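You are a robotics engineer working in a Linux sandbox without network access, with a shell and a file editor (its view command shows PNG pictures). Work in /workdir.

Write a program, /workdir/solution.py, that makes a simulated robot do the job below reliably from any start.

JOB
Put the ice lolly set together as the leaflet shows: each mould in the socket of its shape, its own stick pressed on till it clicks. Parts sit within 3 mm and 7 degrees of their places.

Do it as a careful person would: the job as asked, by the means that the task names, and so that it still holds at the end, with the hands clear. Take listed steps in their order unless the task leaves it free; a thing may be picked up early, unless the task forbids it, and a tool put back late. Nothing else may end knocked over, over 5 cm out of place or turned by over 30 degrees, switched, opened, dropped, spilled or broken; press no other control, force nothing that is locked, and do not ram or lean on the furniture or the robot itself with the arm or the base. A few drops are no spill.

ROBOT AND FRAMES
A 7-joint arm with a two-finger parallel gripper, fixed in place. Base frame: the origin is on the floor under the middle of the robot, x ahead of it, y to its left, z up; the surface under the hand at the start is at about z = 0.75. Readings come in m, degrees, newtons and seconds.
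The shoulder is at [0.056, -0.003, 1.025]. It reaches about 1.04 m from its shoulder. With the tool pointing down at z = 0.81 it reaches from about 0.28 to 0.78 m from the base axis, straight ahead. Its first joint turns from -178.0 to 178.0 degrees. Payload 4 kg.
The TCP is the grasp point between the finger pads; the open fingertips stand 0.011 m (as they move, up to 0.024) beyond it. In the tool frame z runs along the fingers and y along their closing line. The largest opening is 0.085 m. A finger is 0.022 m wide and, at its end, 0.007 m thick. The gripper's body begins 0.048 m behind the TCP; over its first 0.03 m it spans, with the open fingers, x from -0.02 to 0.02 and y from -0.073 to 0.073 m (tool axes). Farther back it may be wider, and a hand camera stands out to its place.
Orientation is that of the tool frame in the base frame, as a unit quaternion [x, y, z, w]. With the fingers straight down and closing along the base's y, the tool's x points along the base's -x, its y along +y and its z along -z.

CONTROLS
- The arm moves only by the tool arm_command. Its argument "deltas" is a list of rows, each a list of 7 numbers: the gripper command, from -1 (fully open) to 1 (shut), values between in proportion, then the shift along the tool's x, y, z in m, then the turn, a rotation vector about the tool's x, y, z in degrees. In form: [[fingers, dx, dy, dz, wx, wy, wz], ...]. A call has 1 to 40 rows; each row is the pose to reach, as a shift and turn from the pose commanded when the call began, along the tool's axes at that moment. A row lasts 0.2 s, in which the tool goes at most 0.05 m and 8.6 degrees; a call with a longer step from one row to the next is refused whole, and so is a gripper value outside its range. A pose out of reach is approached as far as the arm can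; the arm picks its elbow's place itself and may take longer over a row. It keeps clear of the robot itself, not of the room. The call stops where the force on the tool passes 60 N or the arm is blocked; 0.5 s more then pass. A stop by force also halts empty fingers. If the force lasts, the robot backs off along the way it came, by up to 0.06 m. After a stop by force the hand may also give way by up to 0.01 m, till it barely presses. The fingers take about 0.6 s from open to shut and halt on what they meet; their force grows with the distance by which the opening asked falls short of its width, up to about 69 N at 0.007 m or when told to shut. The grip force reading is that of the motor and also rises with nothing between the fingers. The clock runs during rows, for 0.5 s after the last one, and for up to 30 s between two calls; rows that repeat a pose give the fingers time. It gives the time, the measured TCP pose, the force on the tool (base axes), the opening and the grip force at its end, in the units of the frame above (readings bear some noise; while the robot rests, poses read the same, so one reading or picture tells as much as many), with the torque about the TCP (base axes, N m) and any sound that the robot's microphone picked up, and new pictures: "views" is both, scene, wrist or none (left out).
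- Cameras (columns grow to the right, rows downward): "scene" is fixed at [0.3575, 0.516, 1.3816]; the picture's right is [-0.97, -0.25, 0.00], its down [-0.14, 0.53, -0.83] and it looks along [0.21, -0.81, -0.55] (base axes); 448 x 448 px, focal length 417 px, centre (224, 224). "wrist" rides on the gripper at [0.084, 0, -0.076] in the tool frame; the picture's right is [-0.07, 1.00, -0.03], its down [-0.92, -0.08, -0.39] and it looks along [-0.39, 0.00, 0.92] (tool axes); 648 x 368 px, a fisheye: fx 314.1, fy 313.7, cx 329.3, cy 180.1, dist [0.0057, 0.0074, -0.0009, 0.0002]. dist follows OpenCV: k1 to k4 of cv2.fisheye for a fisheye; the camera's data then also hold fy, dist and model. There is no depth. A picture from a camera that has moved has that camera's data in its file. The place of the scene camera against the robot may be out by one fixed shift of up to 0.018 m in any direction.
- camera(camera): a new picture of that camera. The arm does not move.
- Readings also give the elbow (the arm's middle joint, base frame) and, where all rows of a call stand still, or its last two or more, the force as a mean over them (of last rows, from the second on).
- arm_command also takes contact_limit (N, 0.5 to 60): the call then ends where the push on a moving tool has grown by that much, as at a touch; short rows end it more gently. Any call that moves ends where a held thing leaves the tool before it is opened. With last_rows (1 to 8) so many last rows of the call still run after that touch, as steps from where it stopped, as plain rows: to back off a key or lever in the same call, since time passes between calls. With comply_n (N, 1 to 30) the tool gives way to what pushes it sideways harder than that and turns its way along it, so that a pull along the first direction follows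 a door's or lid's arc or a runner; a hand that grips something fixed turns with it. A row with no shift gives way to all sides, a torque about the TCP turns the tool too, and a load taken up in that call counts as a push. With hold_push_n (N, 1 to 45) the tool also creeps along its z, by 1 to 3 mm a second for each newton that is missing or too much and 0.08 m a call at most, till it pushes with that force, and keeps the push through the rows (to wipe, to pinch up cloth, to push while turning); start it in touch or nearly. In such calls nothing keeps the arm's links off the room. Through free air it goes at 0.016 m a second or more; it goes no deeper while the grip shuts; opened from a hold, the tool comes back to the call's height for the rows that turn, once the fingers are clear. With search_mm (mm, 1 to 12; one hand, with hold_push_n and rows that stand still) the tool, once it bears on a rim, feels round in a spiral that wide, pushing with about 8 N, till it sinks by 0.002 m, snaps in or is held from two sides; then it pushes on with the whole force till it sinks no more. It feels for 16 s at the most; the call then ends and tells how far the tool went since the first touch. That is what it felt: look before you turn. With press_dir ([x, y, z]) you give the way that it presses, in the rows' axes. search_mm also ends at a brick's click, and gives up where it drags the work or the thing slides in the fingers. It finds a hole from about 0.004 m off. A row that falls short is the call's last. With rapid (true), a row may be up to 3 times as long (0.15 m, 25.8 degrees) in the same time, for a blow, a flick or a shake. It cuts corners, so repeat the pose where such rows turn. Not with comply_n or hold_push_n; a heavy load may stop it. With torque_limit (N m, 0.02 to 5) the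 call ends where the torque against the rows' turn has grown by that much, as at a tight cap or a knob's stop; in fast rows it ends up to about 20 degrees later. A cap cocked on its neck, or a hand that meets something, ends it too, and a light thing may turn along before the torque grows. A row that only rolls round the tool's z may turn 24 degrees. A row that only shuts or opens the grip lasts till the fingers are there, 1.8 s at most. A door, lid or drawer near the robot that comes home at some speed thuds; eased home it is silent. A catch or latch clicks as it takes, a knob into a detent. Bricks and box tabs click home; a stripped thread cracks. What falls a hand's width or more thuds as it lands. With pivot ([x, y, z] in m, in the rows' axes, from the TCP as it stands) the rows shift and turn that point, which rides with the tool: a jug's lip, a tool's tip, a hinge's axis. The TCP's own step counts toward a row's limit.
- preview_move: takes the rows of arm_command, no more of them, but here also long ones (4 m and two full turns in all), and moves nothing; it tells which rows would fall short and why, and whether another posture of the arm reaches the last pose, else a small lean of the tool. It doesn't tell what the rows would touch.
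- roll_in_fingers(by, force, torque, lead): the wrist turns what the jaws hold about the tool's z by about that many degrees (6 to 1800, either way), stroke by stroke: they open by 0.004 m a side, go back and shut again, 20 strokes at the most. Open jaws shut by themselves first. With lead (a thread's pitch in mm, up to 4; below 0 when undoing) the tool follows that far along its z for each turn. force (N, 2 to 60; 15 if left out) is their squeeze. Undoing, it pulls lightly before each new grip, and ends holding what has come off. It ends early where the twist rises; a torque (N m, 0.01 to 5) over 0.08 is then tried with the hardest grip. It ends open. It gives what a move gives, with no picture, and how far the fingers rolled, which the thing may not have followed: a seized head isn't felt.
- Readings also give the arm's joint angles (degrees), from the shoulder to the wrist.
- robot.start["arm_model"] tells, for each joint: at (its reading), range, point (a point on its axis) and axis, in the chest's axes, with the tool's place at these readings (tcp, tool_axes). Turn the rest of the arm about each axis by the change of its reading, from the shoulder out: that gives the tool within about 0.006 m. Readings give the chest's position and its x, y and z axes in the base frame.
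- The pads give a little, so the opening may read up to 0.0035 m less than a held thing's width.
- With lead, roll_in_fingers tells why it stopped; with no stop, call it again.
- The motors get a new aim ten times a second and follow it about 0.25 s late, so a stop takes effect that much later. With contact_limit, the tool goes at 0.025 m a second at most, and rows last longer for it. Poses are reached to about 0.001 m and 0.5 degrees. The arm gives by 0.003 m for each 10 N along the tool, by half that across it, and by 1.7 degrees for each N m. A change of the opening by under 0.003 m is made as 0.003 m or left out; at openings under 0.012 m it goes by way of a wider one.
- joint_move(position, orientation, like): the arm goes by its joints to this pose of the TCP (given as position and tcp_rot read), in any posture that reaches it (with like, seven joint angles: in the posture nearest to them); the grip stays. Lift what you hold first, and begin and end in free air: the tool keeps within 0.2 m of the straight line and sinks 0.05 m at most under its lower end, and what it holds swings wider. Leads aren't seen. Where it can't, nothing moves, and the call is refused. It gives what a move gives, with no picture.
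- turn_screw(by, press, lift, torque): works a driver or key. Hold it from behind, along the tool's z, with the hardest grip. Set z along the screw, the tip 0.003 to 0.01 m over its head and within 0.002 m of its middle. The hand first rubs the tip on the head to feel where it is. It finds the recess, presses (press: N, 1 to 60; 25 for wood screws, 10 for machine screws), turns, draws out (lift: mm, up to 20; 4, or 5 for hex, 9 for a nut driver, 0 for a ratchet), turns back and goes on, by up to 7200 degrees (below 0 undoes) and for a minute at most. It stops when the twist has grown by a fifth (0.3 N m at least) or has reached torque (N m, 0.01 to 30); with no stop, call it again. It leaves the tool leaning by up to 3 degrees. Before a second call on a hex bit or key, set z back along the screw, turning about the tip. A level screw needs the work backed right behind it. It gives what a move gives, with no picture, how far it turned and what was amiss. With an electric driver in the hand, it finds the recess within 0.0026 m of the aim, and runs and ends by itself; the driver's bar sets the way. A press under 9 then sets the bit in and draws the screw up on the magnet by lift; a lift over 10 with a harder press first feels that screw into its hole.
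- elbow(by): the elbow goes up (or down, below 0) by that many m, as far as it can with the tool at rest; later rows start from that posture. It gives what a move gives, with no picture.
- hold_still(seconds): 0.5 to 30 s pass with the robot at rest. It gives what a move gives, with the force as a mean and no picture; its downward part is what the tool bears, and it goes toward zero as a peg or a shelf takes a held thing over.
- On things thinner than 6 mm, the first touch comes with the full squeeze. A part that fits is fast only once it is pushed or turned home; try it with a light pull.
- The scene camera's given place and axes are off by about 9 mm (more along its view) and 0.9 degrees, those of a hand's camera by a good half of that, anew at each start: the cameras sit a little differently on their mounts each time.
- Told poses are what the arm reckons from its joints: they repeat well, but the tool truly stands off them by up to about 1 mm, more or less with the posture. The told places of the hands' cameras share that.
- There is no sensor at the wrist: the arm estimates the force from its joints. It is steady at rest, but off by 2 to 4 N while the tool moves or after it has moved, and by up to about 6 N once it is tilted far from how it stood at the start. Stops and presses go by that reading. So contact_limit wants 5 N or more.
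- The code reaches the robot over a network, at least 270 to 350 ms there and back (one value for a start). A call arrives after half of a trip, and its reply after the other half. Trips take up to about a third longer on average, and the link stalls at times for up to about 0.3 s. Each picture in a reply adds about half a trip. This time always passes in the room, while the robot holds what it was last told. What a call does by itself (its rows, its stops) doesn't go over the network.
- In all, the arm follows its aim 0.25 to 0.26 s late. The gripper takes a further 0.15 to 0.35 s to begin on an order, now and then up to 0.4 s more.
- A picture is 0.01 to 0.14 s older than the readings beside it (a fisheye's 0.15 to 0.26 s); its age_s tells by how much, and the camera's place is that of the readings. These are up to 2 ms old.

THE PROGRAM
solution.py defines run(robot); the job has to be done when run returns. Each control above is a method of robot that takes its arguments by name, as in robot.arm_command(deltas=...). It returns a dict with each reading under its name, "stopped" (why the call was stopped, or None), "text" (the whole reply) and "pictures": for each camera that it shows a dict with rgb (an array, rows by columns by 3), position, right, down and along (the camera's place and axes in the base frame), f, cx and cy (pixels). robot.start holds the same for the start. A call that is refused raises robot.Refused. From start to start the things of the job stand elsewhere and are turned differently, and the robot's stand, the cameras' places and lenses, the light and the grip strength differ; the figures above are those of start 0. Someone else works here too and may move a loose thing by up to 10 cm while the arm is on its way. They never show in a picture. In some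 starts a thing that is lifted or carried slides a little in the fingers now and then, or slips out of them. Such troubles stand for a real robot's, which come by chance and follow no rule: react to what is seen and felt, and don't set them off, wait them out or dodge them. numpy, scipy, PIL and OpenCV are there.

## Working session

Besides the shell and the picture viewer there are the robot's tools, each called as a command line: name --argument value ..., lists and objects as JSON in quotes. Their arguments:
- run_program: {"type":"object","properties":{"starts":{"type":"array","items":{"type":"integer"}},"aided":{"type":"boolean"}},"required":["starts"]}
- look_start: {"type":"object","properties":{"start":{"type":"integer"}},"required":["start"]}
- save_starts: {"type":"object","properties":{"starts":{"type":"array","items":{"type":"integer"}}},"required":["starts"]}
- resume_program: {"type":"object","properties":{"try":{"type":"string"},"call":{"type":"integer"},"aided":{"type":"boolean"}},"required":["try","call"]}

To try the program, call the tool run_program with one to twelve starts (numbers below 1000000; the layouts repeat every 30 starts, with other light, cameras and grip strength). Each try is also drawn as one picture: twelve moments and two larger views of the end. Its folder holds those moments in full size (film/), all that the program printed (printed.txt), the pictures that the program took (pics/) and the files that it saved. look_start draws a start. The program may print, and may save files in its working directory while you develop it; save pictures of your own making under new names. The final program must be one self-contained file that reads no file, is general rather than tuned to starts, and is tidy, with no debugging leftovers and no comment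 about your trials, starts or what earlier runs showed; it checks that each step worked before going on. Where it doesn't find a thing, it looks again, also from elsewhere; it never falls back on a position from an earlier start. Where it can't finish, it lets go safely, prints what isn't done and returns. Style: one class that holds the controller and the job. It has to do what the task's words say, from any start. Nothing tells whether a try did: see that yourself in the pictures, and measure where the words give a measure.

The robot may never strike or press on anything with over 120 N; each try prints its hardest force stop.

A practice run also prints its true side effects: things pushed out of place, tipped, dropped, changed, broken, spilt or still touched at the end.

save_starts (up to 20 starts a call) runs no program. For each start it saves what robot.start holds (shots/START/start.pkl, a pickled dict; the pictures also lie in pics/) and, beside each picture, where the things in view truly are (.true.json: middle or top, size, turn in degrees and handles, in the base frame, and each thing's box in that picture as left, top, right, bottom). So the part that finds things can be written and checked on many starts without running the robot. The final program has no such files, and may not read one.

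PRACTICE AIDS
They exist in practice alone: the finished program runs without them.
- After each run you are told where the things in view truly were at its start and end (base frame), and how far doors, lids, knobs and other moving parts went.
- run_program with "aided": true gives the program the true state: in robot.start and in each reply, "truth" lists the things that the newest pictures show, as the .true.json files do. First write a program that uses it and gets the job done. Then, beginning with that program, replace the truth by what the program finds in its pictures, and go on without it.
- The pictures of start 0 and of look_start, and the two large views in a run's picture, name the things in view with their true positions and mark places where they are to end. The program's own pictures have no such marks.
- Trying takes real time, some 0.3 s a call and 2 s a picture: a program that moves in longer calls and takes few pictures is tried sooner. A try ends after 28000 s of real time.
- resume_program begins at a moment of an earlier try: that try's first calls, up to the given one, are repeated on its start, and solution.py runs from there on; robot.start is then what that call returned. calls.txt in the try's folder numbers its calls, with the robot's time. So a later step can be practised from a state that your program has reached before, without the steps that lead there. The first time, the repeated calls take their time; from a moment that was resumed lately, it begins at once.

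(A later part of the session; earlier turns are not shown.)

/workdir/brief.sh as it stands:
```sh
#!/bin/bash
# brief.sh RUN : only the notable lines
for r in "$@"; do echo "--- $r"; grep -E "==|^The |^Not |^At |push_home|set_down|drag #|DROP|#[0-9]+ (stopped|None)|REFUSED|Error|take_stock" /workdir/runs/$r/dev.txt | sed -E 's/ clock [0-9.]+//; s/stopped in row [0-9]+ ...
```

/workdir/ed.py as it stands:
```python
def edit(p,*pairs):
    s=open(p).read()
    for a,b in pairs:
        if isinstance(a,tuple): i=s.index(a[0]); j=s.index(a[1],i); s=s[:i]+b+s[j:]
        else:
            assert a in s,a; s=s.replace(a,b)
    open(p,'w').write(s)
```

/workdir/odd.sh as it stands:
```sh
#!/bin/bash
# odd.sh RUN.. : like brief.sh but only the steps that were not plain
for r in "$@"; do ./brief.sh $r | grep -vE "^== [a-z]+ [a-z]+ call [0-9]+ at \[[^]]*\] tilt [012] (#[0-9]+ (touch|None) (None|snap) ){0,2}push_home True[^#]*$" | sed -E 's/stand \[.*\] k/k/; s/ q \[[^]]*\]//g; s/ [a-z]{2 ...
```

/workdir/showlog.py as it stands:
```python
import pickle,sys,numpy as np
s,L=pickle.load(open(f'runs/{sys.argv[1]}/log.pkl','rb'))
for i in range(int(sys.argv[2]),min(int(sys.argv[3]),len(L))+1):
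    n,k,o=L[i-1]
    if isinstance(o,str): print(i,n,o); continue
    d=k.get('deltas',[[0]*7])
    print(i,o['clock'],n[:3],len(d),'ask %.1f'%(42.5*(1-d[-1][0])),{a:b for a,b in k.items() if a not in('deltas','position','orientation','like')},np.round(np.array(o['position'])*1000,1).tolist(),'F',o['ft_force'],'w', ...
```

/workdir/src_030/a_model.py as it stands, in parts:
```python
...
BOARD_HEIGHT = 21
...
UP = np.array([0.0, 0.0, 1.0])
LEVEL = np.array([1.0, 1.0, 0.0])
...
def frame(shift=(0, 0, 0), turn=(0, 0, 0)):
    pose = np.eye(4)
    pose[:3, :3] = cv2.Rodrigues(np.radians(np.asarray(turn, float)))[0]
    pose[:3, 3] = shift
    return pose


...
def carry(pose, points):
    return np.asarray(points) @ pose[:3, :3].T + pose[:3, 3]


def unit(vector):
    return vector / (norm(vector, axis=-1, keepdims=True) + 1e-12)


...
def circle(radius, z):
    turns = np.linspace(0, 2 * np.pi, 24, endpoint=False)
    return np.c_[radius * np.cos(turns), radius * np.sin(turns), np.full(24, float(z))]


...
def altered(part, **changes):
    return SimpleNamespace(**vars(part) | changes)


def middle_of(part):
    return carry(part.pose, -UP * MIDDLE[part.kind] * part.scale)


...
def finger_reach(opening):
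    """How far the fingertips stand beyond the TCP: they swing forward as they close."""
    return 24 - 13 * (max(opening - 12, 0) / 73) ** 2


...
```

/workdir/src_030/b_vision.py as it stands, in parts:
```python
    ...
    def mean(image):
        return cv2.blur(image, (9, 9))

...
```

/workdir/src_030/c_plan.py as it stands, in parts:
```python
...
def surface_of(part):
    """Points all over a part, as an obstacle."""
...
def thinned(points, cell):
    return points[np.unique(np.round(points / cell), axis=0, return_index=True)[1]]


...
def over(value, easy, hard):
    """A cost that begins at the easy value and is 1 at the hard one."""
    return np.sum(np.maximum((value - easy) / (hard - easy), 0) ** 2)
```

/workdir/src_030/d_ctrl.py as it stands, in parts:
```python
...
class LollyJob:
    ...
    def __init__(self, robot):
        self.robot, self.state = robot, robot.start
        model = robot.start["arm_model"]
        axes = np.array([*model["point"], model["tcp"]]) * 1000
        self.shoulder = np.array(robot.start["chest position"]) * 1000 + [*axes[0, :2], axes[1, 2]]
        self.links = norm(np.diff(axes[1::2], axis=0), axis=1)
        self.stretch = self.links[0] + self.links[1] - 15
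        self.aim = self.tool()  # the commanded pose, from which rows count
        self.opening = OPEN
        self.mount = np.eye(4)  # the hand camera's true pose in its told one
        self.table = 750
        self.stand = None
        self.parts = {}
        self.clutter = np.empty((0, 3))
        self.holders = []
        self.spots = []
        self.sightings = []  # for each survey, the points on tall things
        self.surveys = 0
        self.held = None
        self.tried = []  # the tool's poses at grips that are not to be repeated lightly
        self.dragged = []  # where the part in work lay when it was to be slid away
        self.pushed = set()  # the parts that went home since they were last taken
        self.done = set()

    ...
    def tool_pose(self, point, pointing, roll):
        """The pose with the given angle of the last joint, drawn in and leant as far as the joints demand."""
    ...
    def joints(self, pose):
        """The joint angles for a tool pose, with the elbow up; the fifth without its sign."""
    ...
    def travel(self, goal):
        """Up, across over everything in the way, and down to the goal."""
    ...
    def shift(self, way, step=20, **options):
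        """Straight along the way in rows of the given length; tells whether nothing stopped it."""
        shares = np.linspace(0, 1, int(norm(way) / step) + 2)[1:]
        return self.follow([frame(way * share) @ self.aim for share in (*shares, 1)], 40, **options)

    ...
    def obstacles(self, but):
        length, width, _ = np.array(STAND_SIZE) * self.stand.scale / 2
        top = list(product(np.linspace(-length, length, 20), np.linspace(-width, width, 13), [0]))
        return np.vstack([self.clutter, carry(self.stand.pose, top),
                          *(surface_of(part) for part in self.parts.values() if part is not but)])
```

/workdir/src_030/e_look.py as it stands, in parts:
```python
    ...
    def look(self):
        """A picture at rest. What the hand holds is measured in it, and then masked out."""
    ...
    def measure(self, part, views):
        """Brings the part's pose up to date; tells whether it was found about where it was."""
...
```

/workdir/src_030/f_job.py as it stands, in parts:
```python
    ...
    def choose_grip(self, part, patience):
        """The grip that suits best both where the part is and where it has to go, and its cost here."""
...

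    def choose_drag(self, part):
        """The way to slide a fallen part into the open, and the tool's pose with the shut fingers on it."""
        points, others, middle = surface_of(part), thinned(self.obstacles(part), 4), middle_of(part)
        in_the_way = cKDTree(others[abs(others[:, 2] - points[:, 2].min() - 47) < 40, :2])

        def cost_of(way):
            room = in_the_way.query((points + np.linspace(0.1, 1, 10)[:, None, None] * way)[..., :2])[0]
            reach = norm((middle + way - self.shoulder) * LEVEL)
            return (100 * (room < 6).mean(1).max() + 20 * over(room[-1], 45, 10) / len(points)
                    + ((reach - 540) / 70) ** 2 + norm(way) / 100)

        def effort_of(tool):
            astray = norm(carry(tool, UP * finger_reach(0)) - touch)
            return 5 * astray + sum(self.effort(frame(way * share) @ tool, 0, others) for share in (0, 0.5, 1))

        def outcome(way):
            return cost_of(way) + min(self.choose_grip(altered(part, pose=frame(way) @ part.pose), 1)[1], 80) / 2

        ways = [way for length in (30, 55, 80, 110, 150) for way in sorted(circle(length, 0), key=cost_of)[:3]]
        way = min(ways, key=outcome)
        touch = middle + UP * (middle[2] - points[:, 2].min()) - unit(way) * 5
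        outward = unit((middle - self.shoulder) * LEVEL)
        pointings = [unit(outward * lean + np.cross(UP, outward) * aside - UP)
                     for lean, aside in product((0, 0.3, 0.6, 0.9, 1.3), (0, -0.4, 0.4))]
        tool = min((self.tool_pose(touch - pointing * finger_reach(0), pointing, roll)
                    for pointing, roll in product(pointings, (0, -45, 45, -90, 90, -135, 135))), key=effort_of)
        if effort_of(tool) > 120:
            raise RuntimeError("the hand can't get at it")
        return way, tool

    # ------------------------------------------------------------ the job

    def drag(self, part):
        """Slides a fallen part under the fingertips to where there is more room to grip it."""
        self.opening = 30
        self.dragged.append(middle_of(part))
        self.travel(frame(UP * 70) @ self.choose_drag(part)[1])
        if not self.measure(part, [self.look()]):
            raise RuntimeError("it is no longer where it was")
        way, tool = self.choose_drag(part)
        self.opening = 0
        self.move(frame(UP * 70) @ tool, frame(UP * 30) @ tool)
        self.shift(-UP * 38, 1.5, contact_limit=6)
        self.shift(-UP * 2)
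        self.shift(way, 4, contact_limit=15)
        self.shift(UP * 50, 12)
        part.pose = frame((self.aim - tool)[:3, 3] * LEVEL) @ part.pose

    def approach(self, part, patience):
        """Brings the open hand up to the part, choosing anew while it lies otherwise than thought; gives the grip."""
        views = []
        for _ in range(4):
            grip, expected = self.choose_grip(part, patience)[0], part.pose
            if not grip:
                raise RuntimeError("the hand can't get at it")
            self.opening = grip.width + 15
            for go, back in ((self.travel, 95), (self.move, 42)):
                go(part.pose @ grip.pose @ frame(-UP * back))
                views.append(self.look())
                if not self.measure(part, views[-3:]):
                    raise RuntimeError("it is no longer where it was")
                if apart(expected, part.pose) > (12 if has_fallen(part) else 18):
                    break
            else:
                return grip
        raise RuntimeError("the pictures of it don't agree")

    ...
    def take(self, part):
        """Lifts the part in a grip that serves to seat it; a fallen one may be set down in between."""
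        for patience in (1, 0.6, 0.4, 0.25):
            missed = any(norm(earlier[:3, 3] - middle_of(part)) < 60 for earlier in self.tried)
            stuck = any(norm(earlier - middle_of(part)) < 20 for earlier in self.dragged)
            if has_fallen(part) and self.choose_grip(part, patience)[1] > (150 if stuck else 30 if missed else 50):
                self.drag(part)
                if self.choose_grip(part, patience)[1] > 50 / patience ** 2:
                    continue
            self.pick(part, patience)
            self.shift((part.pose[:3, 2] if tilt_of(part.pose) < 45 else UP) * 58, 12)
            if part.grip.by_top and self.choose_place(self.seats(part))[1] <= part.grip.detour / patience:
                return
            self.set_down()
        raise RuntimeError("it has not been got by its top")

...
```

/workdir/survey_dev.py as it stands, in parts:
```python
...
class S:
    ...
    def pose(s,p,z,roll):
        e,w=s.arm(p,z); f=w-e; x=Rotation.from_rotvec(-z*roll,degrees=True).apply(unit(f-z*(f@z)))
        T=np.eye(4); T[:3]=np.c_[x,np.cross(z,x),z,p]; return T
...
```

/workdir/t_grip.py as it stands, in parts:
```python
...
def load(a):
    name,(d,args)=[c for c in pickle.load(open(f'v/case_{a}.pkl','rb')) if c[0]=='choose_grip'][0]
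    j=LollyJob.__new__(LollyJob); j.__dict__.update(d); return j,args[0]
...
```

```bash
cd /workdir && ./odd.sh 030_start12 | cut -c1-600 | head -40; cat dev_hooks.py
```

```text
--- 030_start12
 take_stock #42 k 1.076 parts 10 rs:1.00/6
== mould hexagon call 42 at [539.8 252.6 867.8] tilt 1DROP at 1.14
At the hexagon mould: it is not between the fingers.
 take_stock #88 k 1.076 parts 10 rs:0.99/5
== mould square call 140 at [660.2 84.6 868.1] tilt 0DROP at 0.41 #149 the held thing left the tool thud
At the square mould: it is not between the fingers.
 take_stock #181 k 1.076 parts 10 rs:1.00/6 sm:0.98/103
== mould square call 181 at [772.2 3.9 769.8] tilt 103 set_down #204 spots 31 #226 touch None push_home True off [0.3 0.2 0.2]
== mould round call 262 at [631. 195.6 867.8] tilt 1 #272 the held thing left the tool None
At the round mould: it is not between the fingers.
 take_stock #305 k 1.076 parts 10 rs:0.99/6 rm:0.98/90
== mould round call 305 at [563.5 251.3 803. ] tilt 90 #326 touch None push_home True off [-0.1 0.2 0.6]
== stick flat call 362 at [ 562.7 -336.3 883. ] tilt 1DROP at 0.23 #372 None thud
At the flat stick: it is not between the fingers.
 take_stock #405 k 1.076 parts 10 rs:0.99/5 fs:0.82/118
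== stick flat call 405 at [ 748.3 -234.6 761. ] tilt 118 set_down #427 spots 33 set_down #458 spots 33 #471 the held thing left the tool thud
At the flat stick: it is not between the fingers.
 take_stock #504 k 1.076 parts 10 rs:0.99/6 fs:0.92/118
== stick flat call 504 at [550.7 60.6 784.1] tilt 118 set_down #527 spots 34 set_down #549 spots 34 #554 touch None drag #557 way [-41.2 72. ]
At the flat stick: it is no longer where it was.
 take_stock #593 k 1.076 parts 10 rs:0.99/6 fs:0.80/105
== stick flat call 593 at [ 699.9 -112. 762.8] tilt 105 set_down #616 spots 24 #621 touch None drag #624 way [-26. 15.9]
At the flat stick: it is no longer where it was.
 take_stock #661 k 1.076 parts 10 rs:1.00/6 fs:0.82/103
== stick flat call 661 at [ 249.3 -567.6 761.9] tilt 103
 take_stock #705 k 1.076 parts 10 fs:0.82/75 rs:0.99/6 #717 touch snap push_home True off [0.4 0.1 0.1]
== stick square call 726 at [ 459.5 -329.2 883.7] tilt 1DROP at 0.08 #736 None thud
At the square stick: it is not between the fingers.
 take_stock #769 k 1.076 parts 9 rs:0.99/5
At the square stick: it is not in sight.
 take_stock #801 k 1.076 parts 10 rs:0.99/5 ss:0.79/110
== stick square call 801 at [ 324.4 -159.9 760.2] tilt 110 #816 touch None set_down #824 spots 31
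At the square stick: it is no longer where it was.
 take_stock #863 k 1.076 parts 10 rs:1.00/6 ss:0.89/4
== stick square call 863 at [ 704.6 -138.4 837.2] tilt 4
At the square stick: it is not between the fingers.
 take_stock #903 k 1.076 parts 10 rs:1.00/6 ss:0.94/5
== stick square call 903 at [ 704.7 -139.3 837.7] tilt 5
At the square stick: it is not between the fingers.


# ==== DEV ONLY
import sys as _s, pickle as _p, time as _t, traceback as _tb
np.set_printoptions(suppress=True, linewidth=200, precision=1)
class _Rec:
    def __init__(s, r): s.r=r; s.start=r.start; s.Refused=r.Refused; s.log=[]; s.T={}; s.note(r.start)
    def note(s, o): s.T.update({t['name']:t for t in o.get('truth',[])})
    def __getattr__(s, n):
        def f(**k):
            try: o=getattr(s.r,n)(**k)
            except s.Refused as e: s.log.append((n,k,str(e))); print('   REFUSED',n,e); raise
            s.log.append((n,k,{**o,'pictures':{c:{**p,'rgb':cv2.imencode('.png',p['rgb'])[1]} for c,p in (o.get('pictures') or {}).items()}})); s.note(o)
            if o.get('stopped') or o.get('heard'): print('   #%d'%len(s.log),str(o.get('stopped')).split(';')[0].replace('the force on the tool changed by as much as was asked','touch')[:90],o.get('heard'),o['ft_force'],o['gripper_width'])
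            return o
        return f
def _fmt(T): return '%s %s'%(T[:3,3],turn_of(T))
def _hook(R):
    global fit_part, fit_stand
    last={}
    fp,fs=fit_part,fit_stand
    def fit_part(*a,**k): r=fp(*a,**k); last.setdefault('f',[]).append(round(float(r[1]),2)*(-1 if k else 1)); return r
    def fit_stand(*a): r=fs(*a); last.setdefault('f',[]).append(round(float(r[2]),2)); return r
    def terr(p):
        t=R.T.get(f'{p.shape} lolly {p.kind}')
        return '' if not t else 'err %s tilt %.1f/%d'%(np.r_[(carry(p.pose,[0,0,-LENGTH[p.kind]/2*p.scale])-np.array(t['centre'])*1000)],tilt_of(p.pose),t['tilt'])
    def wrap(n,after):
        g=getattr(LollyJob,n,None)
        if not g: return
        def f(j,*a,**k):
            b=a[0].pose.copy() if a and hasattr(a[0],'pose') else None; last['f']=[]; t=_t.process_time()
            if n=='place' and a[0] in j.parts: p=j.parts[a[0]]; print('==',p.kind,p.shape,'call',len(R.log),'clock',j.state['clock'],'at',p.pose[:3,3],'tilt %.0f'%tilt_of(p.pose))
            try: r=g(j,*a,**k)
            except RuntimeError as e: print('  !!',n,'#%d'%len(R.log),e); raise
            if (m:=after(j,a,r,b,_t.process_time()-t)) is not None: print('  ',n,m)
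            return r
        setattr(LollyJob,n,f)
    wrap('place',lambda j,a,r,b,t:'ok')
    wrap('measure',lambda j,a,r,b,t:'#%d %s%s %s d %s %s %s'%(len(R.log),a[0].kind,'*' if a[0] is j.held else '',last['f'],(a[0].pose-b)[:3,3],turn_of(a[0].pose@inv(b)),terr(a[0])))
    wrap('measure_stand',lambda j,a,r,b,t:'#%d %s d %s %.1f %s'%(len(R.log),last['f'],(j.stand.pose-b)[:2,3],turn_of(j.stand.pose@inv(b))[2],'err %s'%(j.stand.pose[:3,3]-np.array(R.T['lolly stand']['centre'])*1000-UP*17*j.stand.scale) if 'lolly stand' in R.T else ''))
    wrap('set_down',lambda j,a,r,b,t:'#%d spots %d q %s'%(len(R.log),len(j.spots),np.round(j.state['joint angles'])))
    wrap('let_go',lambda j,a,r,b,t:last['f'])
    wrap('choose_grip',lambda j,a,r,b,t:None if a[0] is not j.parts.get(a[0].key) else 'tilt %.0f cost %.0f/%.0f q %s t%.1f'%(np.degrees(np.arctan2(inv(r[0].pose)[0,2],-inv(r[0].pose)[2,2])),r[0].cost,r[1],j.joints(b@r[0].pose).round(),t) if r[0] else 'none')
    wrap('drag',lambda j,a,r,b,t:'#%d way %s q %s'%(len(R.log),(a[0].pose-b)[:2,3],np.round(j.state['joint angles'])))
    wrap('pick',lambda j,a,r,b,t:'w %.1f/%.1f F %s q %s'%(j.state['gripper_width']*1000,a[0].grip.width,j.state['gripper_force'],np.round(j.state['joint angles'])))
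    wrap('push_home',lambda j,a,r,b,t:'%s off %s F %s q %s'%(r,(a[0].pose-seat_of(a[0],j.stand))[:3,3],j.state['ft_force'],np.round(j.state['joint angles'])))
    wrap('take_stock',lambda j,a,r,b,t:'#%d stand %s k %.3f parts %d %s'%(len(R.log),_fmt(j.stand.pose),j.stand.scale,len(j.parts),' '.join('%s%s:%.2f/%.0f'%(p.shape[0],p.kind[0],p.fit,tilt_of(p.pose)) for k,p in j.parts.items() if k not in j.done)))
def _drops(R):
    rng=np.random.default_rng(int(R.start['pictures']['wrist']['rgb'].sum()))
    keys={ORDER[i] for i in (*rng.choice(5,DROPS[0],False),*(5+rng.choice(5,DROPS[1],False)))}; g=LollyJob.line_up
    def f(j,p):
        if (p.kind,p.shape) in keys:
            keys.remove((p.kind,p.shape)); up=frame(UP*(j.table+235-p.pose[2,3]))@j.aim; u=1.15*rng.uniform()**1.4
            way=(seat_of(p,j.stand)-p.pose)[:3,3]*LEVEL; print('DROP at %.2f'%u)
            j.move(up,frame(way*min(u,1)-unit(way)*15*(u<1))@up); j.opening=p.grip.width+8; j.shift(unit(way)*(40 if u<1 else .1),7); j.set_fingers(j.opening)
        return g(j,p)
    LollyJob.line_up=f
    LollyJob.due=lambda j: next((k for k in ORDER[:globals().get('UPTO',5 if DROPS[0] and not DROPS[1] else 10)] if k not in j.done),None)
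_run=run
def run(robot):
    if 'STATE' in globals():
        import base64,zlib; init=LollyJob.__init__
        def again(j,r):
            init(j,r); d=_p.loads(zlib.decompress(base64.b85decode(STATE)))
            vars(j).update({k:d[k] for k in ('mount','table','stand','parts','holders','done','surveys') if k in d}); j.pushed=set(j.done)
            for k,p in j.parts.items(): p.key=k
        LollyJob.__init__=again
    R=_Rec(robot); _hook(R); _drops(R); out=_s.stdout
    if 'REPLAY' not in globals(): _s.stdout=open('dev.txt','w',buffering=1)
    try: _run(R)
    except Exception: _tb.print_exc(file=_s.stdout)
    finally:
        if 'REPLAY' not in globals(): _p.dump((robot.start,R.log),open('log.pkl','wb'))
        if 'REPLAY' not in globals():
            _s.stdout.close(); _s.stdout=out; print(''.join(l for l in open('dev.txt') if l.startswith(('The ','Not ','At ')) or 'Error' in l))
```

```bash
cd /workdir && sed -n '/== mould triangle call 163/,/== mould triangle call 286/p' runs/030_start17/dev.txt | cut -c1-220 | grep -v measure_stand | head -50; cat pics.py
```

```text
== mould triangle call 163 clock 331.7 at [ 565.8 -194.4  767.7] tilt 87
   choose_grip tilt -70 cost 16/44 q [-11.  43.   0. 108.  60.  20. -47.] t1.0
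   choose_grip tilt -70 cost 16/44 q [-11.  43.   0. 108.  60.  20. -47.] t0.9
   measure #165 mould [0.77, -0.97] d [-1.3 -2.3 -3.5] [12.  -1.1 -0.7] err [-0.6  1.5 -0.2] tilt 86.9/87
   choose_grip tilt -80 cost 11/57 q [-34.  52.   0.  81.  29.  54.  44.] t1.0
   measure #167 mould [0.72, -0.83, -0.83, 0.5, -0.82, -0.83] d [ 0.  -0.8  0.5] [ 6.5 -1.  -0.1] err [-0.5  0.9  0.5] tilt 87.2/87
   measure #169 mould [0.68, -0.73, -0.73, 0.68, -0.73, -0.72] d [0.1 0.2 0.1] [-0.5 -0.4  0.1] err [-0.4  1.1  0.9] tilt 87.6/87
   #171 stopped in row 5: touch None [-1.5, 0.2, 1.1] 0.0463
  !! pick #171 the fingers met something
  !! place #171 the fingers met something
At the triangle mould: the fingers met something.
   take_stock #203 stand [666.5 -73.7 785.2] [  0.    0.  -89.5] k 1.020 parts 10 rm:1.00/0 ts:1.00/1 fs:1.00/1 ss:1.00/1 rs:0.98/5 hs:0.99/1 tm:0.92/91
== mould triangle call 203 clock 419.4 at [ 566.1 -198.8  753.7] tilt 91
   choose_grip tilt -90 cost 8/55 q [-27.  53.   0.  78.  13.  52.  29.] t1.1
   measure #206 mould [0.77, -0.82, -0.83, 0.81, -0.83, -0.84] d [-1.5  0.1  3.3] [ 3.6 -1.6 -1.1] err [-0.5 -1.1 -3.6] tilt 91.9/87
   #208 stopped in row 25: touch None [1.0, -0.8, 0.9] 0.0
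   drag #211 way [-96.1  54.6] q [-23.  36.  -7.  96.   6.  49.  -7.]
   choose_grip tilt -90 cost 10/11 q [-27.  47.   0.  92.  20.  46.  35.] t0.6
   choose_grip tilt -90 cost 10/11 q [-27.  47.   0.  92.  20.  46.  35.] t0.6
   measure #213 mould [0.0, -0.0, -0.0, 0.0, -0.0, -0.0] d [0. 0. 0.] [ 0. -0.  0.] err [-94.   53.4  -3.6] tilt 91.9/87
  !! pick #213 it is no longer where it was
  !! place #213 it is no longer where it was
At the triangle mould: it is no longer where it was.
   take_stock #245 stand [666.3 -74.  785.2] [  0.    0.  -89.5] k 1.020 parts 10 ss:0.98/1 rm:1.00/1 rs:0.99/6 ts:1.00/1 fs:1.00/0 hs:1.00/0 tm:0.87/86
== mould triangle call 245 clock 544.3 at [ 565.  -195.6  767.8] tilt 86
   choose_grip tilt -70 cost 14/69 q [-16.  43.   0. 105.  32.  17. -17.] t1.1
   choose_grip tilt -70 cost 14/69 q [-16.  43.   0. 105.  32.  17. -17.] t1.1
   measure #247 mould [0.89, -0.99] d [-1.3 -2.1 -4. ] [ 9.3 -2.  -0.2] err [-0.2  0.8 -0.5] tilt 87.0/87
   choose_grip tilt -80 cost 13/73 q [-20.  49.   0.  87.   2.  37.  13.] t1.2
   measure #249 mould [0.91] d [ 0.1 -0.2  1.1] [ 1.9 -0.1  0.1] err [-0.1  0.7  0.6] tilt 86.9/87
   measure #251 mould [0.89, -0.98] d [-0.1  0.2 -0.7] [ 2.4 -0.3 -0.3] err [-0.2  0.8 -0. ] tilt 87.0/87
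   #253 stopped in row 4: touch None [-0.9, -1.6, 2.4] 0.0484
  !! pick #253 the fingers met something
  !! place #253 the fingers met something
At the triangle mould: the fingers met something.
   take_stock #286 stand [667.6 -68.6 785.2] [ -0.   -0.  -90.8] k 1.020 parts 10 hs:0.99/0 fs:1.00/1 ts:1.00/0 ss:0.97/1 rs:1.00/4 rm:1.00/1 tm:0.96/88
== mould triangle call 286 clock 632.0 at [ 564.4 -199.8  759.1] tilt 88
import pickle,sys,cv2,numpy as np
s,L=pickle.load(open(f'runs/{sys.argv[1]}/log.pkl','rb'))
im=[cv2.putText(np.ascontiguousarray(cv2.imdecode(L[int(i)-1][2]['pictures']['wrist']['rgb'],1)[...,::-1]),i,(5,20),0,0.6,(0,255,255)) for i in sys.argv[2:]]
if len(im)%2: im.append(im[0]*0)
cv2.imwrite('v/a.png',np.vstack([np.hstack(im[i:i+2]) for i in range(0,len(im),2)]))
```

```bash
cd /workdir && python3 showlog.py 030_start17 163 174 | cut -c1-240
```

```text
163 331.7 arm 1 ask 52.3 {'views': 'wrist'} [459.7, -399.1, 1190.0] F [-0.8, -0.6, 1.9] w 0.0525 0.1  
164 346.9 arm 19 ask 51.7 {} [549.9, -157.5, 867.9] F [0.0, -0.6, 1.6] w 0.0525 0.0  
165 347.9 arm 1 ask 51.7 {'views': 'wrist'} [550.1, -157.5, 868.2] F [0.0, -0.8, 1.3] w 0.0525 0.1  
166 354.0 arm 20 ask 46.8 {} [559.1, -240.6, 868.6] F [-2.0, -1.1, -0.2] w 0.0463 0.1  
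167 355.0 arm 1 ask 46.8 {'views': 'wrist'} [559.2, -240.7, 868.9] F [-2.1, -0.6, -0.2] w 0.0463 0.0  
168 357.0 arm 4 ask 46.8 {} [567.1, -229.3, 817.0] F [-1.4, -2.4, 0.2] w 0.0463 0.1  
169 358.0 arm 1 ask 46.8 {'views': 'wrist'} [567.2, -229.3, 817.3] F [-1.5, -2.4, 0.1] w 0.0463 0.0  
170 359.9 arm 3 ask 46.8 {} [567.6, -224.5, 811.1] F [-2.6, -2.2, 0.8] w 0.0463 0.0  
171 361.6 arm 10 ask 46.8 {'contact_limit': 8} [570.0, -221.9, 805.0] F [-1.5, 0.2, 1.1] w 0.0463 0.1 stopped in row 5: the force on the tool changed by 
172 363.6 arm 4 ask 58.3 {} [569.4, -222.5, 805.5] F [0.1, -1.0, 2.0] w 0.0585 0.0  
173 365.2 arm 4 ask 58.3 {} [563.9, -235.4, 830.8] F [-0.5, -0.8, -1.2] w 0.0585 0.1  
174 370.1 arm 20 ask 58.3 {} [603.6, -254.4, 1190.4] F [0.2, -0.4, 1.5] w 0.0585 0.1  
```

```bash
cd /workdir && python3 pics.py 030_start17 165 167 169 251 && ls runs/030_start17 runs/030_start17/film
```

```text
runs/030_start17:
calls.txt
dev.txt
film
film.png
log.pkl
pics
printed.txt
solution.py

runs/030_start17/film:
00_0s.png
01_25s.png
02_67s.png
03_104s.png
04_133s.png
05_187s.png
06_241s.png
07_347s.png
08_449s.png
09_560s.png
10_778s.png
11_864s.png
```

View /workdir/v/a.png

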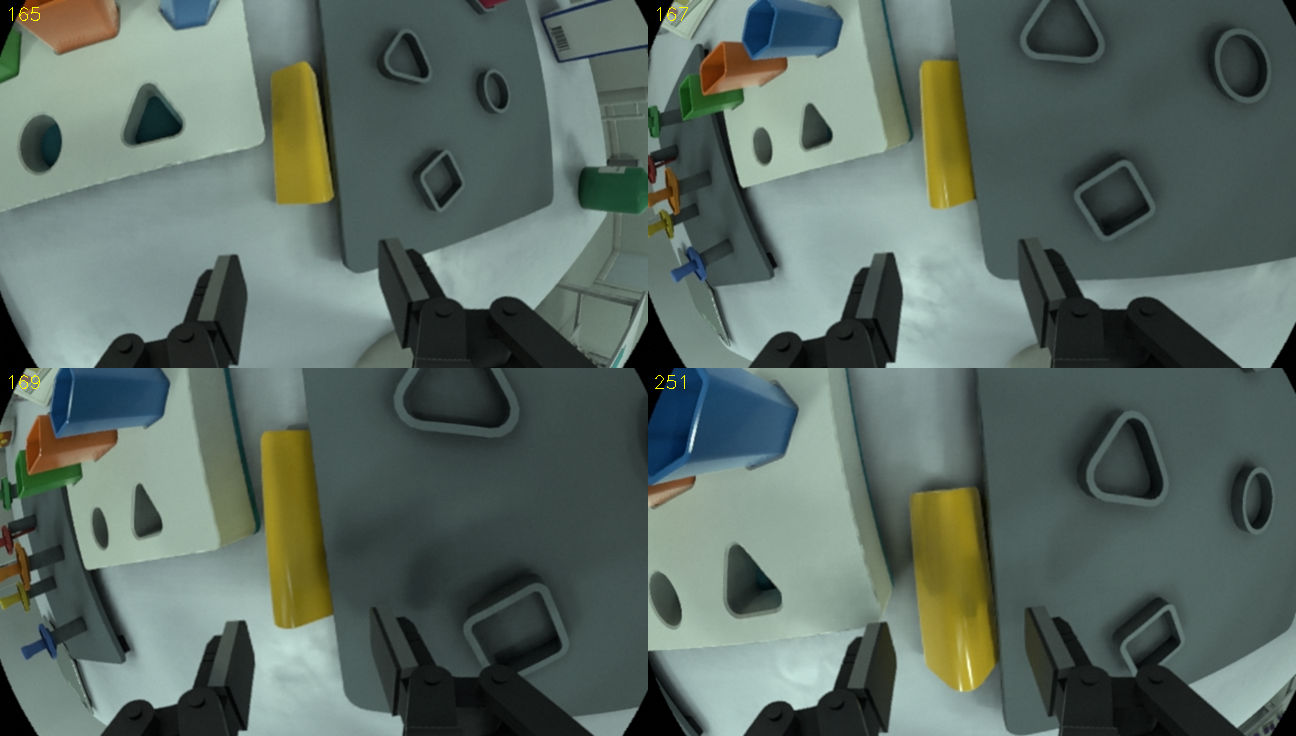

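```bash
cd /workdir; cat t_drag.py replay.py resume.py ed.py; ls v/*.pkl
```

```text
import sys,time
exec(open('/workdir/t_grip.py').read().split("if __name__")[0])
ims=[]
for a in sys.argv[1:]:
    j,p=load(a); views=pickle.load(open(f'v/case_{a}.pkl','rb'))[0][1][1][0]
    j.pushed=set(); j.sightings=[]; j.survey=lambda:views; t=time.time(); key=(p.kind,p.shape); j.take_stock(); p=j.parts[key]; t1=time.time()
    g,c=j.choose_grip(p,1); t2=time.time()
    try: way,tool=j.choose_drag(p)
    except RuntimeError as e: print(e); way,tool=UP*0,np.eye(4)
    t3=time.time(); pl,cs=j.lying_places(p)
    print(a,'spots',len(j.spots),'grip %.0f'%c,'way',way,tool[:3,2]*100,j.joints(tool),'later',np.sort(cs)[[0,100,600]],np.diff([t,t1,t2,t3,time.time()]))
    im=np.full((500,500,3),255,np.uint8); O=j.obstacles(None); px=lambda q:(int(250-(q[1]-j.stand.pose[1,3])/2),int(560-q[0]/2))
    for q in O[np.argsort(O[:,2])]: cv2.circle(im,px(q),2,cv2.applyColorMap(np.uint8([[np.clip(q[2]-j.table,0,255)]]),cv2.COLORMAP_JET)[0,0].tolist(),-1)
    for s in j.spots: cv2.circle(im,px(s),4,(0,0,0))
    cv2.arrowedLine(im,px(middle_of(p)),px(middle_of(p)+way),(0,0,255),2); ims.append(im)
    p.pose=frame(way)@p.pose; print('  after %.0f'%j.choose_grip(p,1)[1])
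cv2.imwrite('v/a.png',np.hstack(ims))
# replay.py RUN [calls to draw...] : feeds the logged replies to the run's own solution.py (or the current sources with NEW=1)
import pickle,sys,os,cv2,numpy as np,copy
run=sys.argv[1]; draw=[int(a) for a in sys.argv[2:]]
start,L=pickle.load(open(f'runs/{run}/log.pkl','rb'))
class End(BaseException): pass
class Fake:
    class Refused(Exception): pass
    def __init__(s): s.start=start; s.i=0
    def __getattr__(s,n):
        def f(**k):
            if s.i>=len(L) or (draw and s.i>=max(draw)): raise End
            m,kk,o=L[s.i]; s.i+=1
            if isinstance(o,str): raise s.Refused(o)
            return {**o,'pictures':{c:{**p,'rgb':cv2.imdecode(p['rgb'],1)} for c,p in o['pictures'].items()}}
        return f
G={'REPLAY':1}; exec(compile(open('solution.py' if os.environ.get('NEW') else f'runs/{run}/solution.py').read(),'solution.py','exec'),G)
F=Fake(); J=G['LollyJob']; saved={}
def keep(name):
    g=getattr(J,name)
    def f(j,*a):
        if name!='survey' and F.i in draw: saved.setdefault(F.i,[]).append((name,copy.deepcopy(({k:v for k,v in vars(j).items() if k!='robot'},a))))
        r=g(j,*a)
        if name=='survey' and F.i in draw: saved.setdefault(F.i,[]).append((name,copy.deepcopy(({k:v for k,v in vars(j).items() if k!='robot'},(r,)))))
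        return r
    setattr(J,name,f)
for n in ('measure','measure_stand','survey','choose_grip'): keep(n)
out=sys.stdout; sys.stdout=open('v/replay.txt','w')
try: G['run'](F)
except End: pass
sys.stdout=out
for i,v in saved.items(): pickle.dump(v,open(f'v/case_{run}_{i}.pkl','wb')); print(i,[n for n,_ in v])
# resume.py RUN call UPTO : dev build that starts from the job state saved at that call (replay.py RUN call first)
import sys,os,pickle,zlib,base64
os.system('./build.sh dev'); d=pickle.load(open(f'v/case_{sys.argv[1]}_{sys.argv[2]}.pkl','rb'))[-1][1][0]
d={k:d[k] for k in ('mount','table','stand','parts','holders','done','surveys') if k in d}
open('solution.py','a').write(f'UPTO={sys.argv[3]}\nSTATE={base64.b85encode(zlib.compress(pickle.dumps(d)))!r}\n')
def edit(p,*pairs):
    s=open(p).read()
    for a,b in pairs:
        if isinstance(a,tuple): i=s.index(a[0]); j=s.index(a[1],i); s=s[:i]+b+s[j:]
        else:
            assert a in s,a; s=s.replace(a,b)
    open(p,'w').write(s)
v/case_012_start1_104.pkl
v/case_012_start1_130.pkl
v/case_012_start1_95.pkl
v/case_016_start2_102.pkl
v/case_016_start2_131.pkl
v/case_016_start2_156.pkl
v/case_016_start2_158.pkl
v/case_016_start2_250.pkl
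v/case_016_start2_310.pkl
v/case_016_start2_312.pkl
v/case_016_start2_428.pkl
v/case_016_start2_454.pkl
v/case_016_start2_482.pkl
v/case_016_start2_52.pkl
v/case_016_start2_77.pkl
v/case_016_start3_105.pkl
v/case_016_start3_133.pkl
v/case_016_start3_158.pkl
v/case_016_start3_185.pkl
v/case_016_start3_210.pkl
v/case_016_start3_239.pkl
v/case_016_start3_264.pkl
v/case_016_start3_289.pkl
v/case_016_start3_55.pkl
v/case_016_start3_80.pkl
v/case_016_start6_105.pkl
v/case_016_start6_1086.pkl
v/case_016_start6_135.pkl
v/case_016_start6_162.pkl
v/case_016_start6_177.pkl
v/case_016_start6_188.pkl
v/case_016_start6_366.pkl
v/case_016_start6_53.pkl
v/case_016_start6_546.pkl
v/case_016_start6_726.pkl
v/case_016_start6_79.pkl
v/case_016_start6_906.pkl
v/case_018_start6_31.pkl
v/case_019_start11_31.pkl
v/case_019_start17_31.pkl
v/case_019_start17_42.pkl
v/case_019_start8_33.pkl
v/case_019_start8_44.pkl
v/case_021_start106_130.pkl
v/case_021_start106_158.pkl
v/case_022_start22_217.pkl
v/case_022_start25_482.pkl
v/case_022_start25_503.pkl
v/case_022_start25_604.pkl
v/case_022_start25_626.pkl
v/case_022_start28_147.pkl
v/case_022_start2_88.pkl
v/case_022_start3_245.pkl
v/case_022_start3_311.pkl
v/case_022_start3_332.pkl
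v/case_027_start113_57.pkl
v/case_027_start113_59.pkl
v/case_027_start113_92.pkl
v/case_027_start113_94.pkl
v/case_027_start116_238.pkl
v/case_027_start116_269.pkl
v/case_027_start117_346.pkl
v/case_027_start119_192.pkl
v/case_027_start119_194.pkl
v/case_027_start119_226.pkl
v/case_027_start119_228.pkl
v/case_027_start121_341.pkl
v/case_027_start122_161.pkl
v/case_027_start122_163.pkl
v/case_027_start122_195.pkl
v/case_027_start122_197.pkl
v/case_027_start122_286.pkl
v/case_027_start122_288.pkl
v/case_028_start119_108.pkl
v/case_028_start125_86.pkl
v/case_028_start126_167.pkl
v/case_028_start126_180.pkl
v/case_028_start126_236.pkl
v/case_028_start128_104.pkl
```

```bash
cd /workdir && cat > e1.py <<'EOF'
from ed import edit
edit('src/f_job.py',
(("    def choose_drag(self, part):","    # ------------------------------------------------------------ the job"),
'''    def fingertips_at(self, touch, way, obstacles):
        """The best pose for the shut fingers to go the way from the given point, and its cost."""
        outward = unit((touch - self.shoulder) * LEVEL)
        options = []
        for lean, aside, roll in product((0, 0.3, 0.6, 0.9, 1.3), (0, -0.4, 0.4), (0, -45, 45, -90, 90, -135, 135)):
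            pointing = unit(outward * lean + np.cross(UP, outward) * aside - UP)
            tool = self.tool_pose(touch - pointing * finger_reach(0), pointing, roll)
            astray = norm(carry(tool, UP * finger_reach(0)) - touch)
            efforts = [self.effort(frame(way * share) @ tool, 0, near) for share, near in zip((0, 0.5, 1), obstacles)]
            options.append((tool, 5 * astray + sum(efforts)))
        return min(options, key=lambda option: option[1])

    def choose_drag(self, part):
        """How to slide a fallen part into the open: the way, the tool's pose, and whether the
        fingertips press on the part or push it lengthwise from behind."""
        points, others, middle = surface_of(part), thinned(self.obstacles(part), 4), middle_of(part)
        ground = points[:, 2].min()
        in_the_way = cKDTree(others[abs(others[:, 2] - ground - 47) < 40, :2])

        def cost_of(way):
            room = in_the_way.query((points + np.linspace(0.1, 1, 10)[:, None, None] * way)[..., :2])[0]
            reach = norm((middle + way - self.shoulder) * LEVEL)
            return (100 * (room < 6).mean(1).max() + 20 * over(room[-1], 45, 10) / len(points)
                    + ((reach - 540) / 70) ** 2 + norm(way) / 100)

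        drags = [(way, middle + UP * (middle[2] - ground) - unit(way) * 5, True)
                 for length in (30, 55, 80, 110, 150) for way in sorted(circle(length, 0), key=cost_of)[:3]]
        for length in (-110, -80, -55, 55, 80, 110) if part.kind == "mould" else ():
            way = unit(part.pose[:3, 2] * LEVEL) * length
            behind = middle - unit(way) * (((middle - points) @ unit(way)).max() + 22)
            drags.append((way, behind * LEVEL + UP * (max(ground, self.table + BOARD_HEIGHT) + 6), False))
        options = [(cost_of(way) + min(self.choose_grip(altered(part, pose=frame(way) @ part.pose), 1)[1], 80) / 2
                    + 10 * on_top + 60 * sum(norm(touch - earlier) < 25 for earlier in self.dragged), way, touch, on_top)
                   for way, touch, on_top in drags]
        for _, way, touch, on_top in sorted(options, key=lambda option: option[0]):
            at_first = others if on_top else np.vstack([others, points])
            tool, effort = self.fingertips_at(touch, way, (at_first, others, others))
            if effort < (120 if on_top else 50):
                return way, tool, on_top
        raise RuntimeError("the hand can't get at it")

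'''),
(("    def drag(self, part):","    def approach(self"),
'''    def drag(self, part):
        """Slides a fallen part with the fingertips to where there is more room to grip it."""
        self.opening = 30
        self.travel(frame(UP * 70) @ self.choose_drag(part)[1])
        if not self.measure(part, [self.look()]):
            raise RuntimeError("it is no longer where it was")
        way, tool, on_top = self.choose_drag(part)
        self.dragged.append(carry(tool, UP * finger_reach(0)))
        self.opening = 0
        self.travel(frame(UP * 30) @ tool)
        self.shift(-UP * (38 if on_top else 52), 1.5, contact_limit=6)
        self.shift(UP * (-2 if on_top else 4))
        slack = unit(way) * (0 if on_top else 12)
        self.shift(way + slack, 4, contact_limit=15 if on_top else 8)
        part.pose = frame((self.aim - tool)[:3, 3] * LEVEL - slack) @ part.pose
        self.shift(UP * 50 - slack, 12)

'''),
("            stuck = any(norm(earlier - middle_of(part)) < 20 for earlier in self.dragged)\n",
 "            stuck = sum(norm(earlier - middle_of(part)) < 80 for earlier in self.dragged) > 2\n"))
edit('src/d_ctrl.py',("# where the part in work lay when it was to be slid away","# where the fingertips were set to slide the part in work"))
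EOF
python3 e1.py && ./build.sh dev && cat t_grip.py | head -20 && (time python3 replay.py 030_start17 163 203 245) 2>&1 | tail -8
```

```text
1503 solution.py
import pickle,sys,glob
exec(''.join(open(f).read() for f in sorted(glob.glob('src/[a-f]_*.py'))))
np.set_printoptions(suppress=True,linewidth=200,precision=0)
def load(a):
    name,(d,args)=[c for c in pickle.load(open(f'v/case_{a}.pkl','rb')) if c[0]=='choose_grip'][0]
    j=LollyJob.__new__(LollyJob); j.__dict__.update(d); return j,args[0]
if __name__=='__main__':
  for a in sys.argv[1:]:
    j,p=load(a); around,others=thinned(j.obstacles(None),4),thinned(j.obstacles(p),4); ground=surface_of(p)[:,2].min()
    print(a,p.pose[:3,3],'axis',p.pose[:3,2]*100,'x',p.pose[:3,0]*100,'ground %.1f'%(ground-j.table)); R=[]
    for g in grips(p):
        T=p.pose@g.pose
        if g.by_top and T[2,2]<-0.3 and (r:=j.reaching(T))<50:
            B=hand_boxes(g.width+15)
            c=[2*j.crowding(T@frame(-UP*b),g.width+15,around,ground) for b in (0,60)]
            R.append((g.cost+r+sum(c),'tilt %.0f own %.1f reach %.1f crowd %.0f %.0f seat %.0f q %s gap %s low %s'%(np.degrees(np.arctan2(inv(g.pose)[0,2],-inv(g.pose)[2,2])),g.cost,r,*c,min(j.effort(s@g.pose,g.width+9,others) for s in j.seats(p)),j.joints(T),gaps(T,B,around)[:9],(bottoms(T,B)-j.table)[[0,3,6,8]])))
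    for t in (60,50,40):
        for c,s in sorted(r for r in R if abs(int(r[1].split()[1]))==t)[:1]: print('   %.0f'%c,s.replace('. ',' '))
163 ['survey', 'measure_stand', 'choose_grip', 'choose_grip']
203 ['survey', 'measure_stand', 'choose_grip', 'choose_grip', 'choose_grip', 'choose_grip', 'choose_grip', 'choose_grip', 'choose_grip', 'choose_grip', 'choose_grip', 'choose_grip', 'choose_grip', 'choose_grip', 'choose_grip', 'choose_grip', 'choose_grip', 'choose_grip']
245 ['survey', 'measure_stand', 'choose_grip', 'choose_grip']

real	1m16.854s
user	1m15.483s
sys	0m0.949s
```

```bash
cd /workdir && cat > t_drag.py <<'EOF'
import sys,time
exec(open('/workdir/t_grip.py').read().split("if __name__")[0])
ims=[]
for a in sys.argv[1:]:
    j,p=load(a); j.dragged=[]; j.tried=[]
    for k,q in j.parts.items(): q.key=k
    g,c=j.choose_grip(p,1)
    im=np.full((500,500,3),255,np.uint8); O=j.obstacles(None); px=lambda q:(int(250-(q[1]-j.stand.pose[1,3])/1.5),int(620-q[0]/1.5))
    for q in O[np.argsort(O[:,2])]: cv2.circle(im,px(q),2,cv2.applyColorMap(np.uint8([[np.clip(q[2]-j.table,0,255)]]),cv2.COLORMAP_JET)[0,0].tolist(),-1)
    for i in range(2):
        t=time.time(); way,tool,top=j.choose_drag(p); tip=carry(tool,UP*24); j.dragged.append(tip)
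        print(a,p.shape,'grip %.0f'%c,'way',way,top,tool[:3,2]*100,j.joints(tool),'after %.0f'%j.choose_grip(altered(p,pose=frame(way)@p.pose),1)[1],'t %.0f'%(time.time()-t))
        cv2.arrowedLine(im,px(tip),px(tip+way),(255*i,0,255),2)
    ims.append(im)
cv2.imwrite('v/a.png',np.hstack(ims))
EOF
python3 t_drag.py 030_start17_163 022_start2_88 022_start28_147
```

```text
030_start17_163 triangle grip 44 way [-95.  55.   0.] True [   0.    0. -100.] [-20.  51.   0.  73.   0.  56.  -0.] after 11 t 17
030_start17_163 triangle grip 44 way [-109.   12.    0.] False [ 12.  35. -93.] [-29.  63.   0.  52.  23.  71.   0.] after 13 t 16
022_start2_88 hexagon grip 58 way [109.  11.   0.] False [ -3. -45. -89.] [-28.  51.   0.  83.  38.  41.   0.] after 17 t 16
022_start2_88 hexagon grip 58 way [80.  0.  0.] True [ 23. -17. -96.] [-37.  52.   0.  75.   0.  36.  -0.] after 17 t 16
022_start28_147 flat grip inf way [12. 54. -0.] False [ 44. -26. -86.] [-30.  68.   0.  46.   0.  35. -45.] after inf t 3
022_start28_147 flat grip inf way [-12. -54.   0.] False [ 48. -19. -86.] [-22.  63.   0.  57.   0.  29.   0.] after inf t 3
```

View /workdir/v/a.png

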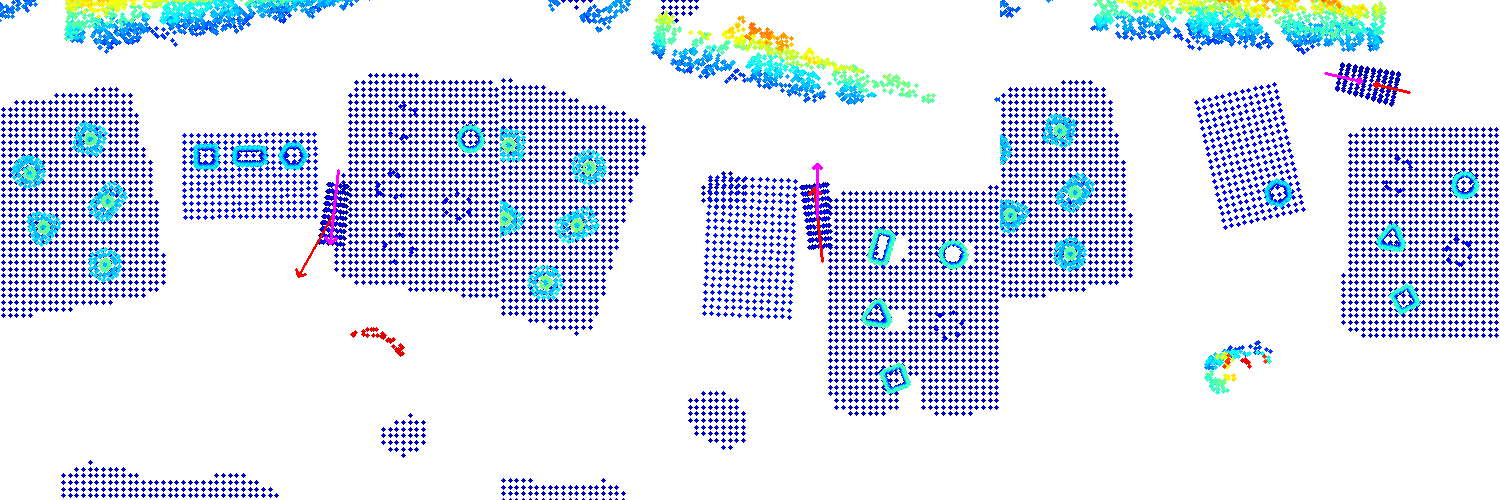

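```bash
cd /workdir && cat > e1.py <<'EOF'
from ed import edit
edit('src/f_job.py',
(("        options = [(cost_of(way) + min(self.choose_grip(altered","            at_first ="),
'''        for way, touch, on_top in sorted(drags, key=lambda drag: outcome(*drag)):
'''),
("        drags = [(way, middle + UP",
'''        def outcome(way, touch, on_top):
            later = self.choose_grip(altered(part, pose=frame(way) @ part.pose), 1)[1]
            repeats = sum(norm(touch - earlier) < 25 for earlier in self.dragged)
            return cost_of(way) + (20 + min(later, 80) / 2 if on_top else later) + 60 * repeats

        drags = [(way, middle + UP'''))
EOF
python3 e1.py && python3 t_drag.py 030_start17_163 030_start17_203 022_start28_147 && python3 resume.py 030_start17 163 4
```

```text
030_start17_163 triangle grip 44 way [-109.   12.    0.] False [ 12.  35. -93.] [-29.  63.   0.  52.  23.  71.   0.] after 13 t 17
030_start17_163 triangle grip 44 way [-95.  55.   0.] True [   0.    0. -100.] [-20.  51.   0.  73.   0.  56.  -0.] after 11 t 16
030_start17_203 triangle grip 55 way [-95.  55.   0.] True [   0.    0. -100.] [-20.  51.   0.  73.   0.  55.   0.] after 10 t 20
030_start17_203 triangle grip 55 way [-109.   12.   -0.] False [   0.    0. -100.] [-19.  59.   0.  55.   0.  66. -90.] after 16 t 21
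022_start28_147 flat grip inf way [-40.  69.   0.] True [ 58.   7. -81.] [-36.  70.   0.  44.  35.  44.  -0.] after inf t 3
022_start28_147 flat grip inf way [-40.  69.   0.] True [ 58.   7. -81.] [-36.  70.   0.  44.  35.  44.  -0.] after inf t 3
1505 solution.py
```

resume_program --try "030_start17" --call 163 --aided true

```text
start 17: the program ran to its end; ended at 863 s after 207 calls; force stops 0; side effects: none; picture: runs/031_start17/film.png
truly, at the start (base frame, m): lolly stand middle [0.666, -0.074, 0.768], turned -89.0 degrees; round lolly mould middle [0.721, -0.405, 0.815], turned 40.0 degrees; square lolly mould middle [0.556, -0.297, 0.815], turned -55.0 degrees; flat lolly mould middle [0.746, -0.305, 0.815], turned -22.0 degrees; hexagon lolly mould middle [0.62, -0.386, 0.815], turned -174.0 degrees; triangle lolly mould middle [0.649, -0.286, 0.815], turned 135.0 degrees; round lolly stick middle [0.673, 0.259, 0.825], turned -167.0 degrees; square lolly stick middle [0.721, 0.167, 0.826], turned 75.0 degrees; flat lolly stick middle [0.627, 0.14, 0.826], turned 140.0 degrees; hexagon lolly stick middle [0.533, 0.144, 0.826], turned 115.0 degrees; triangle lolly stick middle [0.589, 0.237, 0.826], turned 80.0 degrees; kitchen roll middle [0.375, -0.252, 0.865], turned -164.0 degrees; mould board middle [0.653, -0.368, 0.766], turned 85.0 degrees
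truly, at the end (base frame, m): lolly stand middle [0.666, -0.074, 0.768], turned -89.0 degrees; round lolly mould middle [0.721, -0.405, 0.815], turned 40.0 degrees; square lolly mould middle [0.696, -0.008, 0.799], turned 1.0 degrees; flat lolly mould middle [0.696, -0.073, 0.799], turned -90.0 degrees; hexagon lolly mould middle [0.696, -0.14, 0.799], turned -149.0 degrees; triangle lolly mould middle [0.632, -0.11, 0.799], turned 29.0 degrees; round lolly stick middle [0.673, 0.259, 0.825], turned -167.0 degrees; square lolly stick middle [0.721, 0.167, 0.826], turned 75.0 degrees; flat lolly stick middle [0.627, 0.14, 0.826], turned 140.0 degrees; hexagon lolly stick middle [0.533, 0.144, 0.826], turned 115.0 degrees; triangle lolly stick middle [0.589, 0.237, 0.826], turned 80.0 degrees; washing-up liquid middle [0.479, -0.673, 0.846], turned 74.0 degrees; kitchen roll middle [0.375, -0.252, 0.865], turned -164.0 degrees
truly, parts that move: kitchen scale tare button slides from 0 (shut) to 2 (open) mm: -0 at the start, -0 to -0 on the way, -0 at the end
At the triangle mould: it is no longer where it was.
At the triangle mould: it is not between the fingers.
Not in place: the round mould, the hexagon stick, the flat stick, the square stick, the triangle stick, the round stick.
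```

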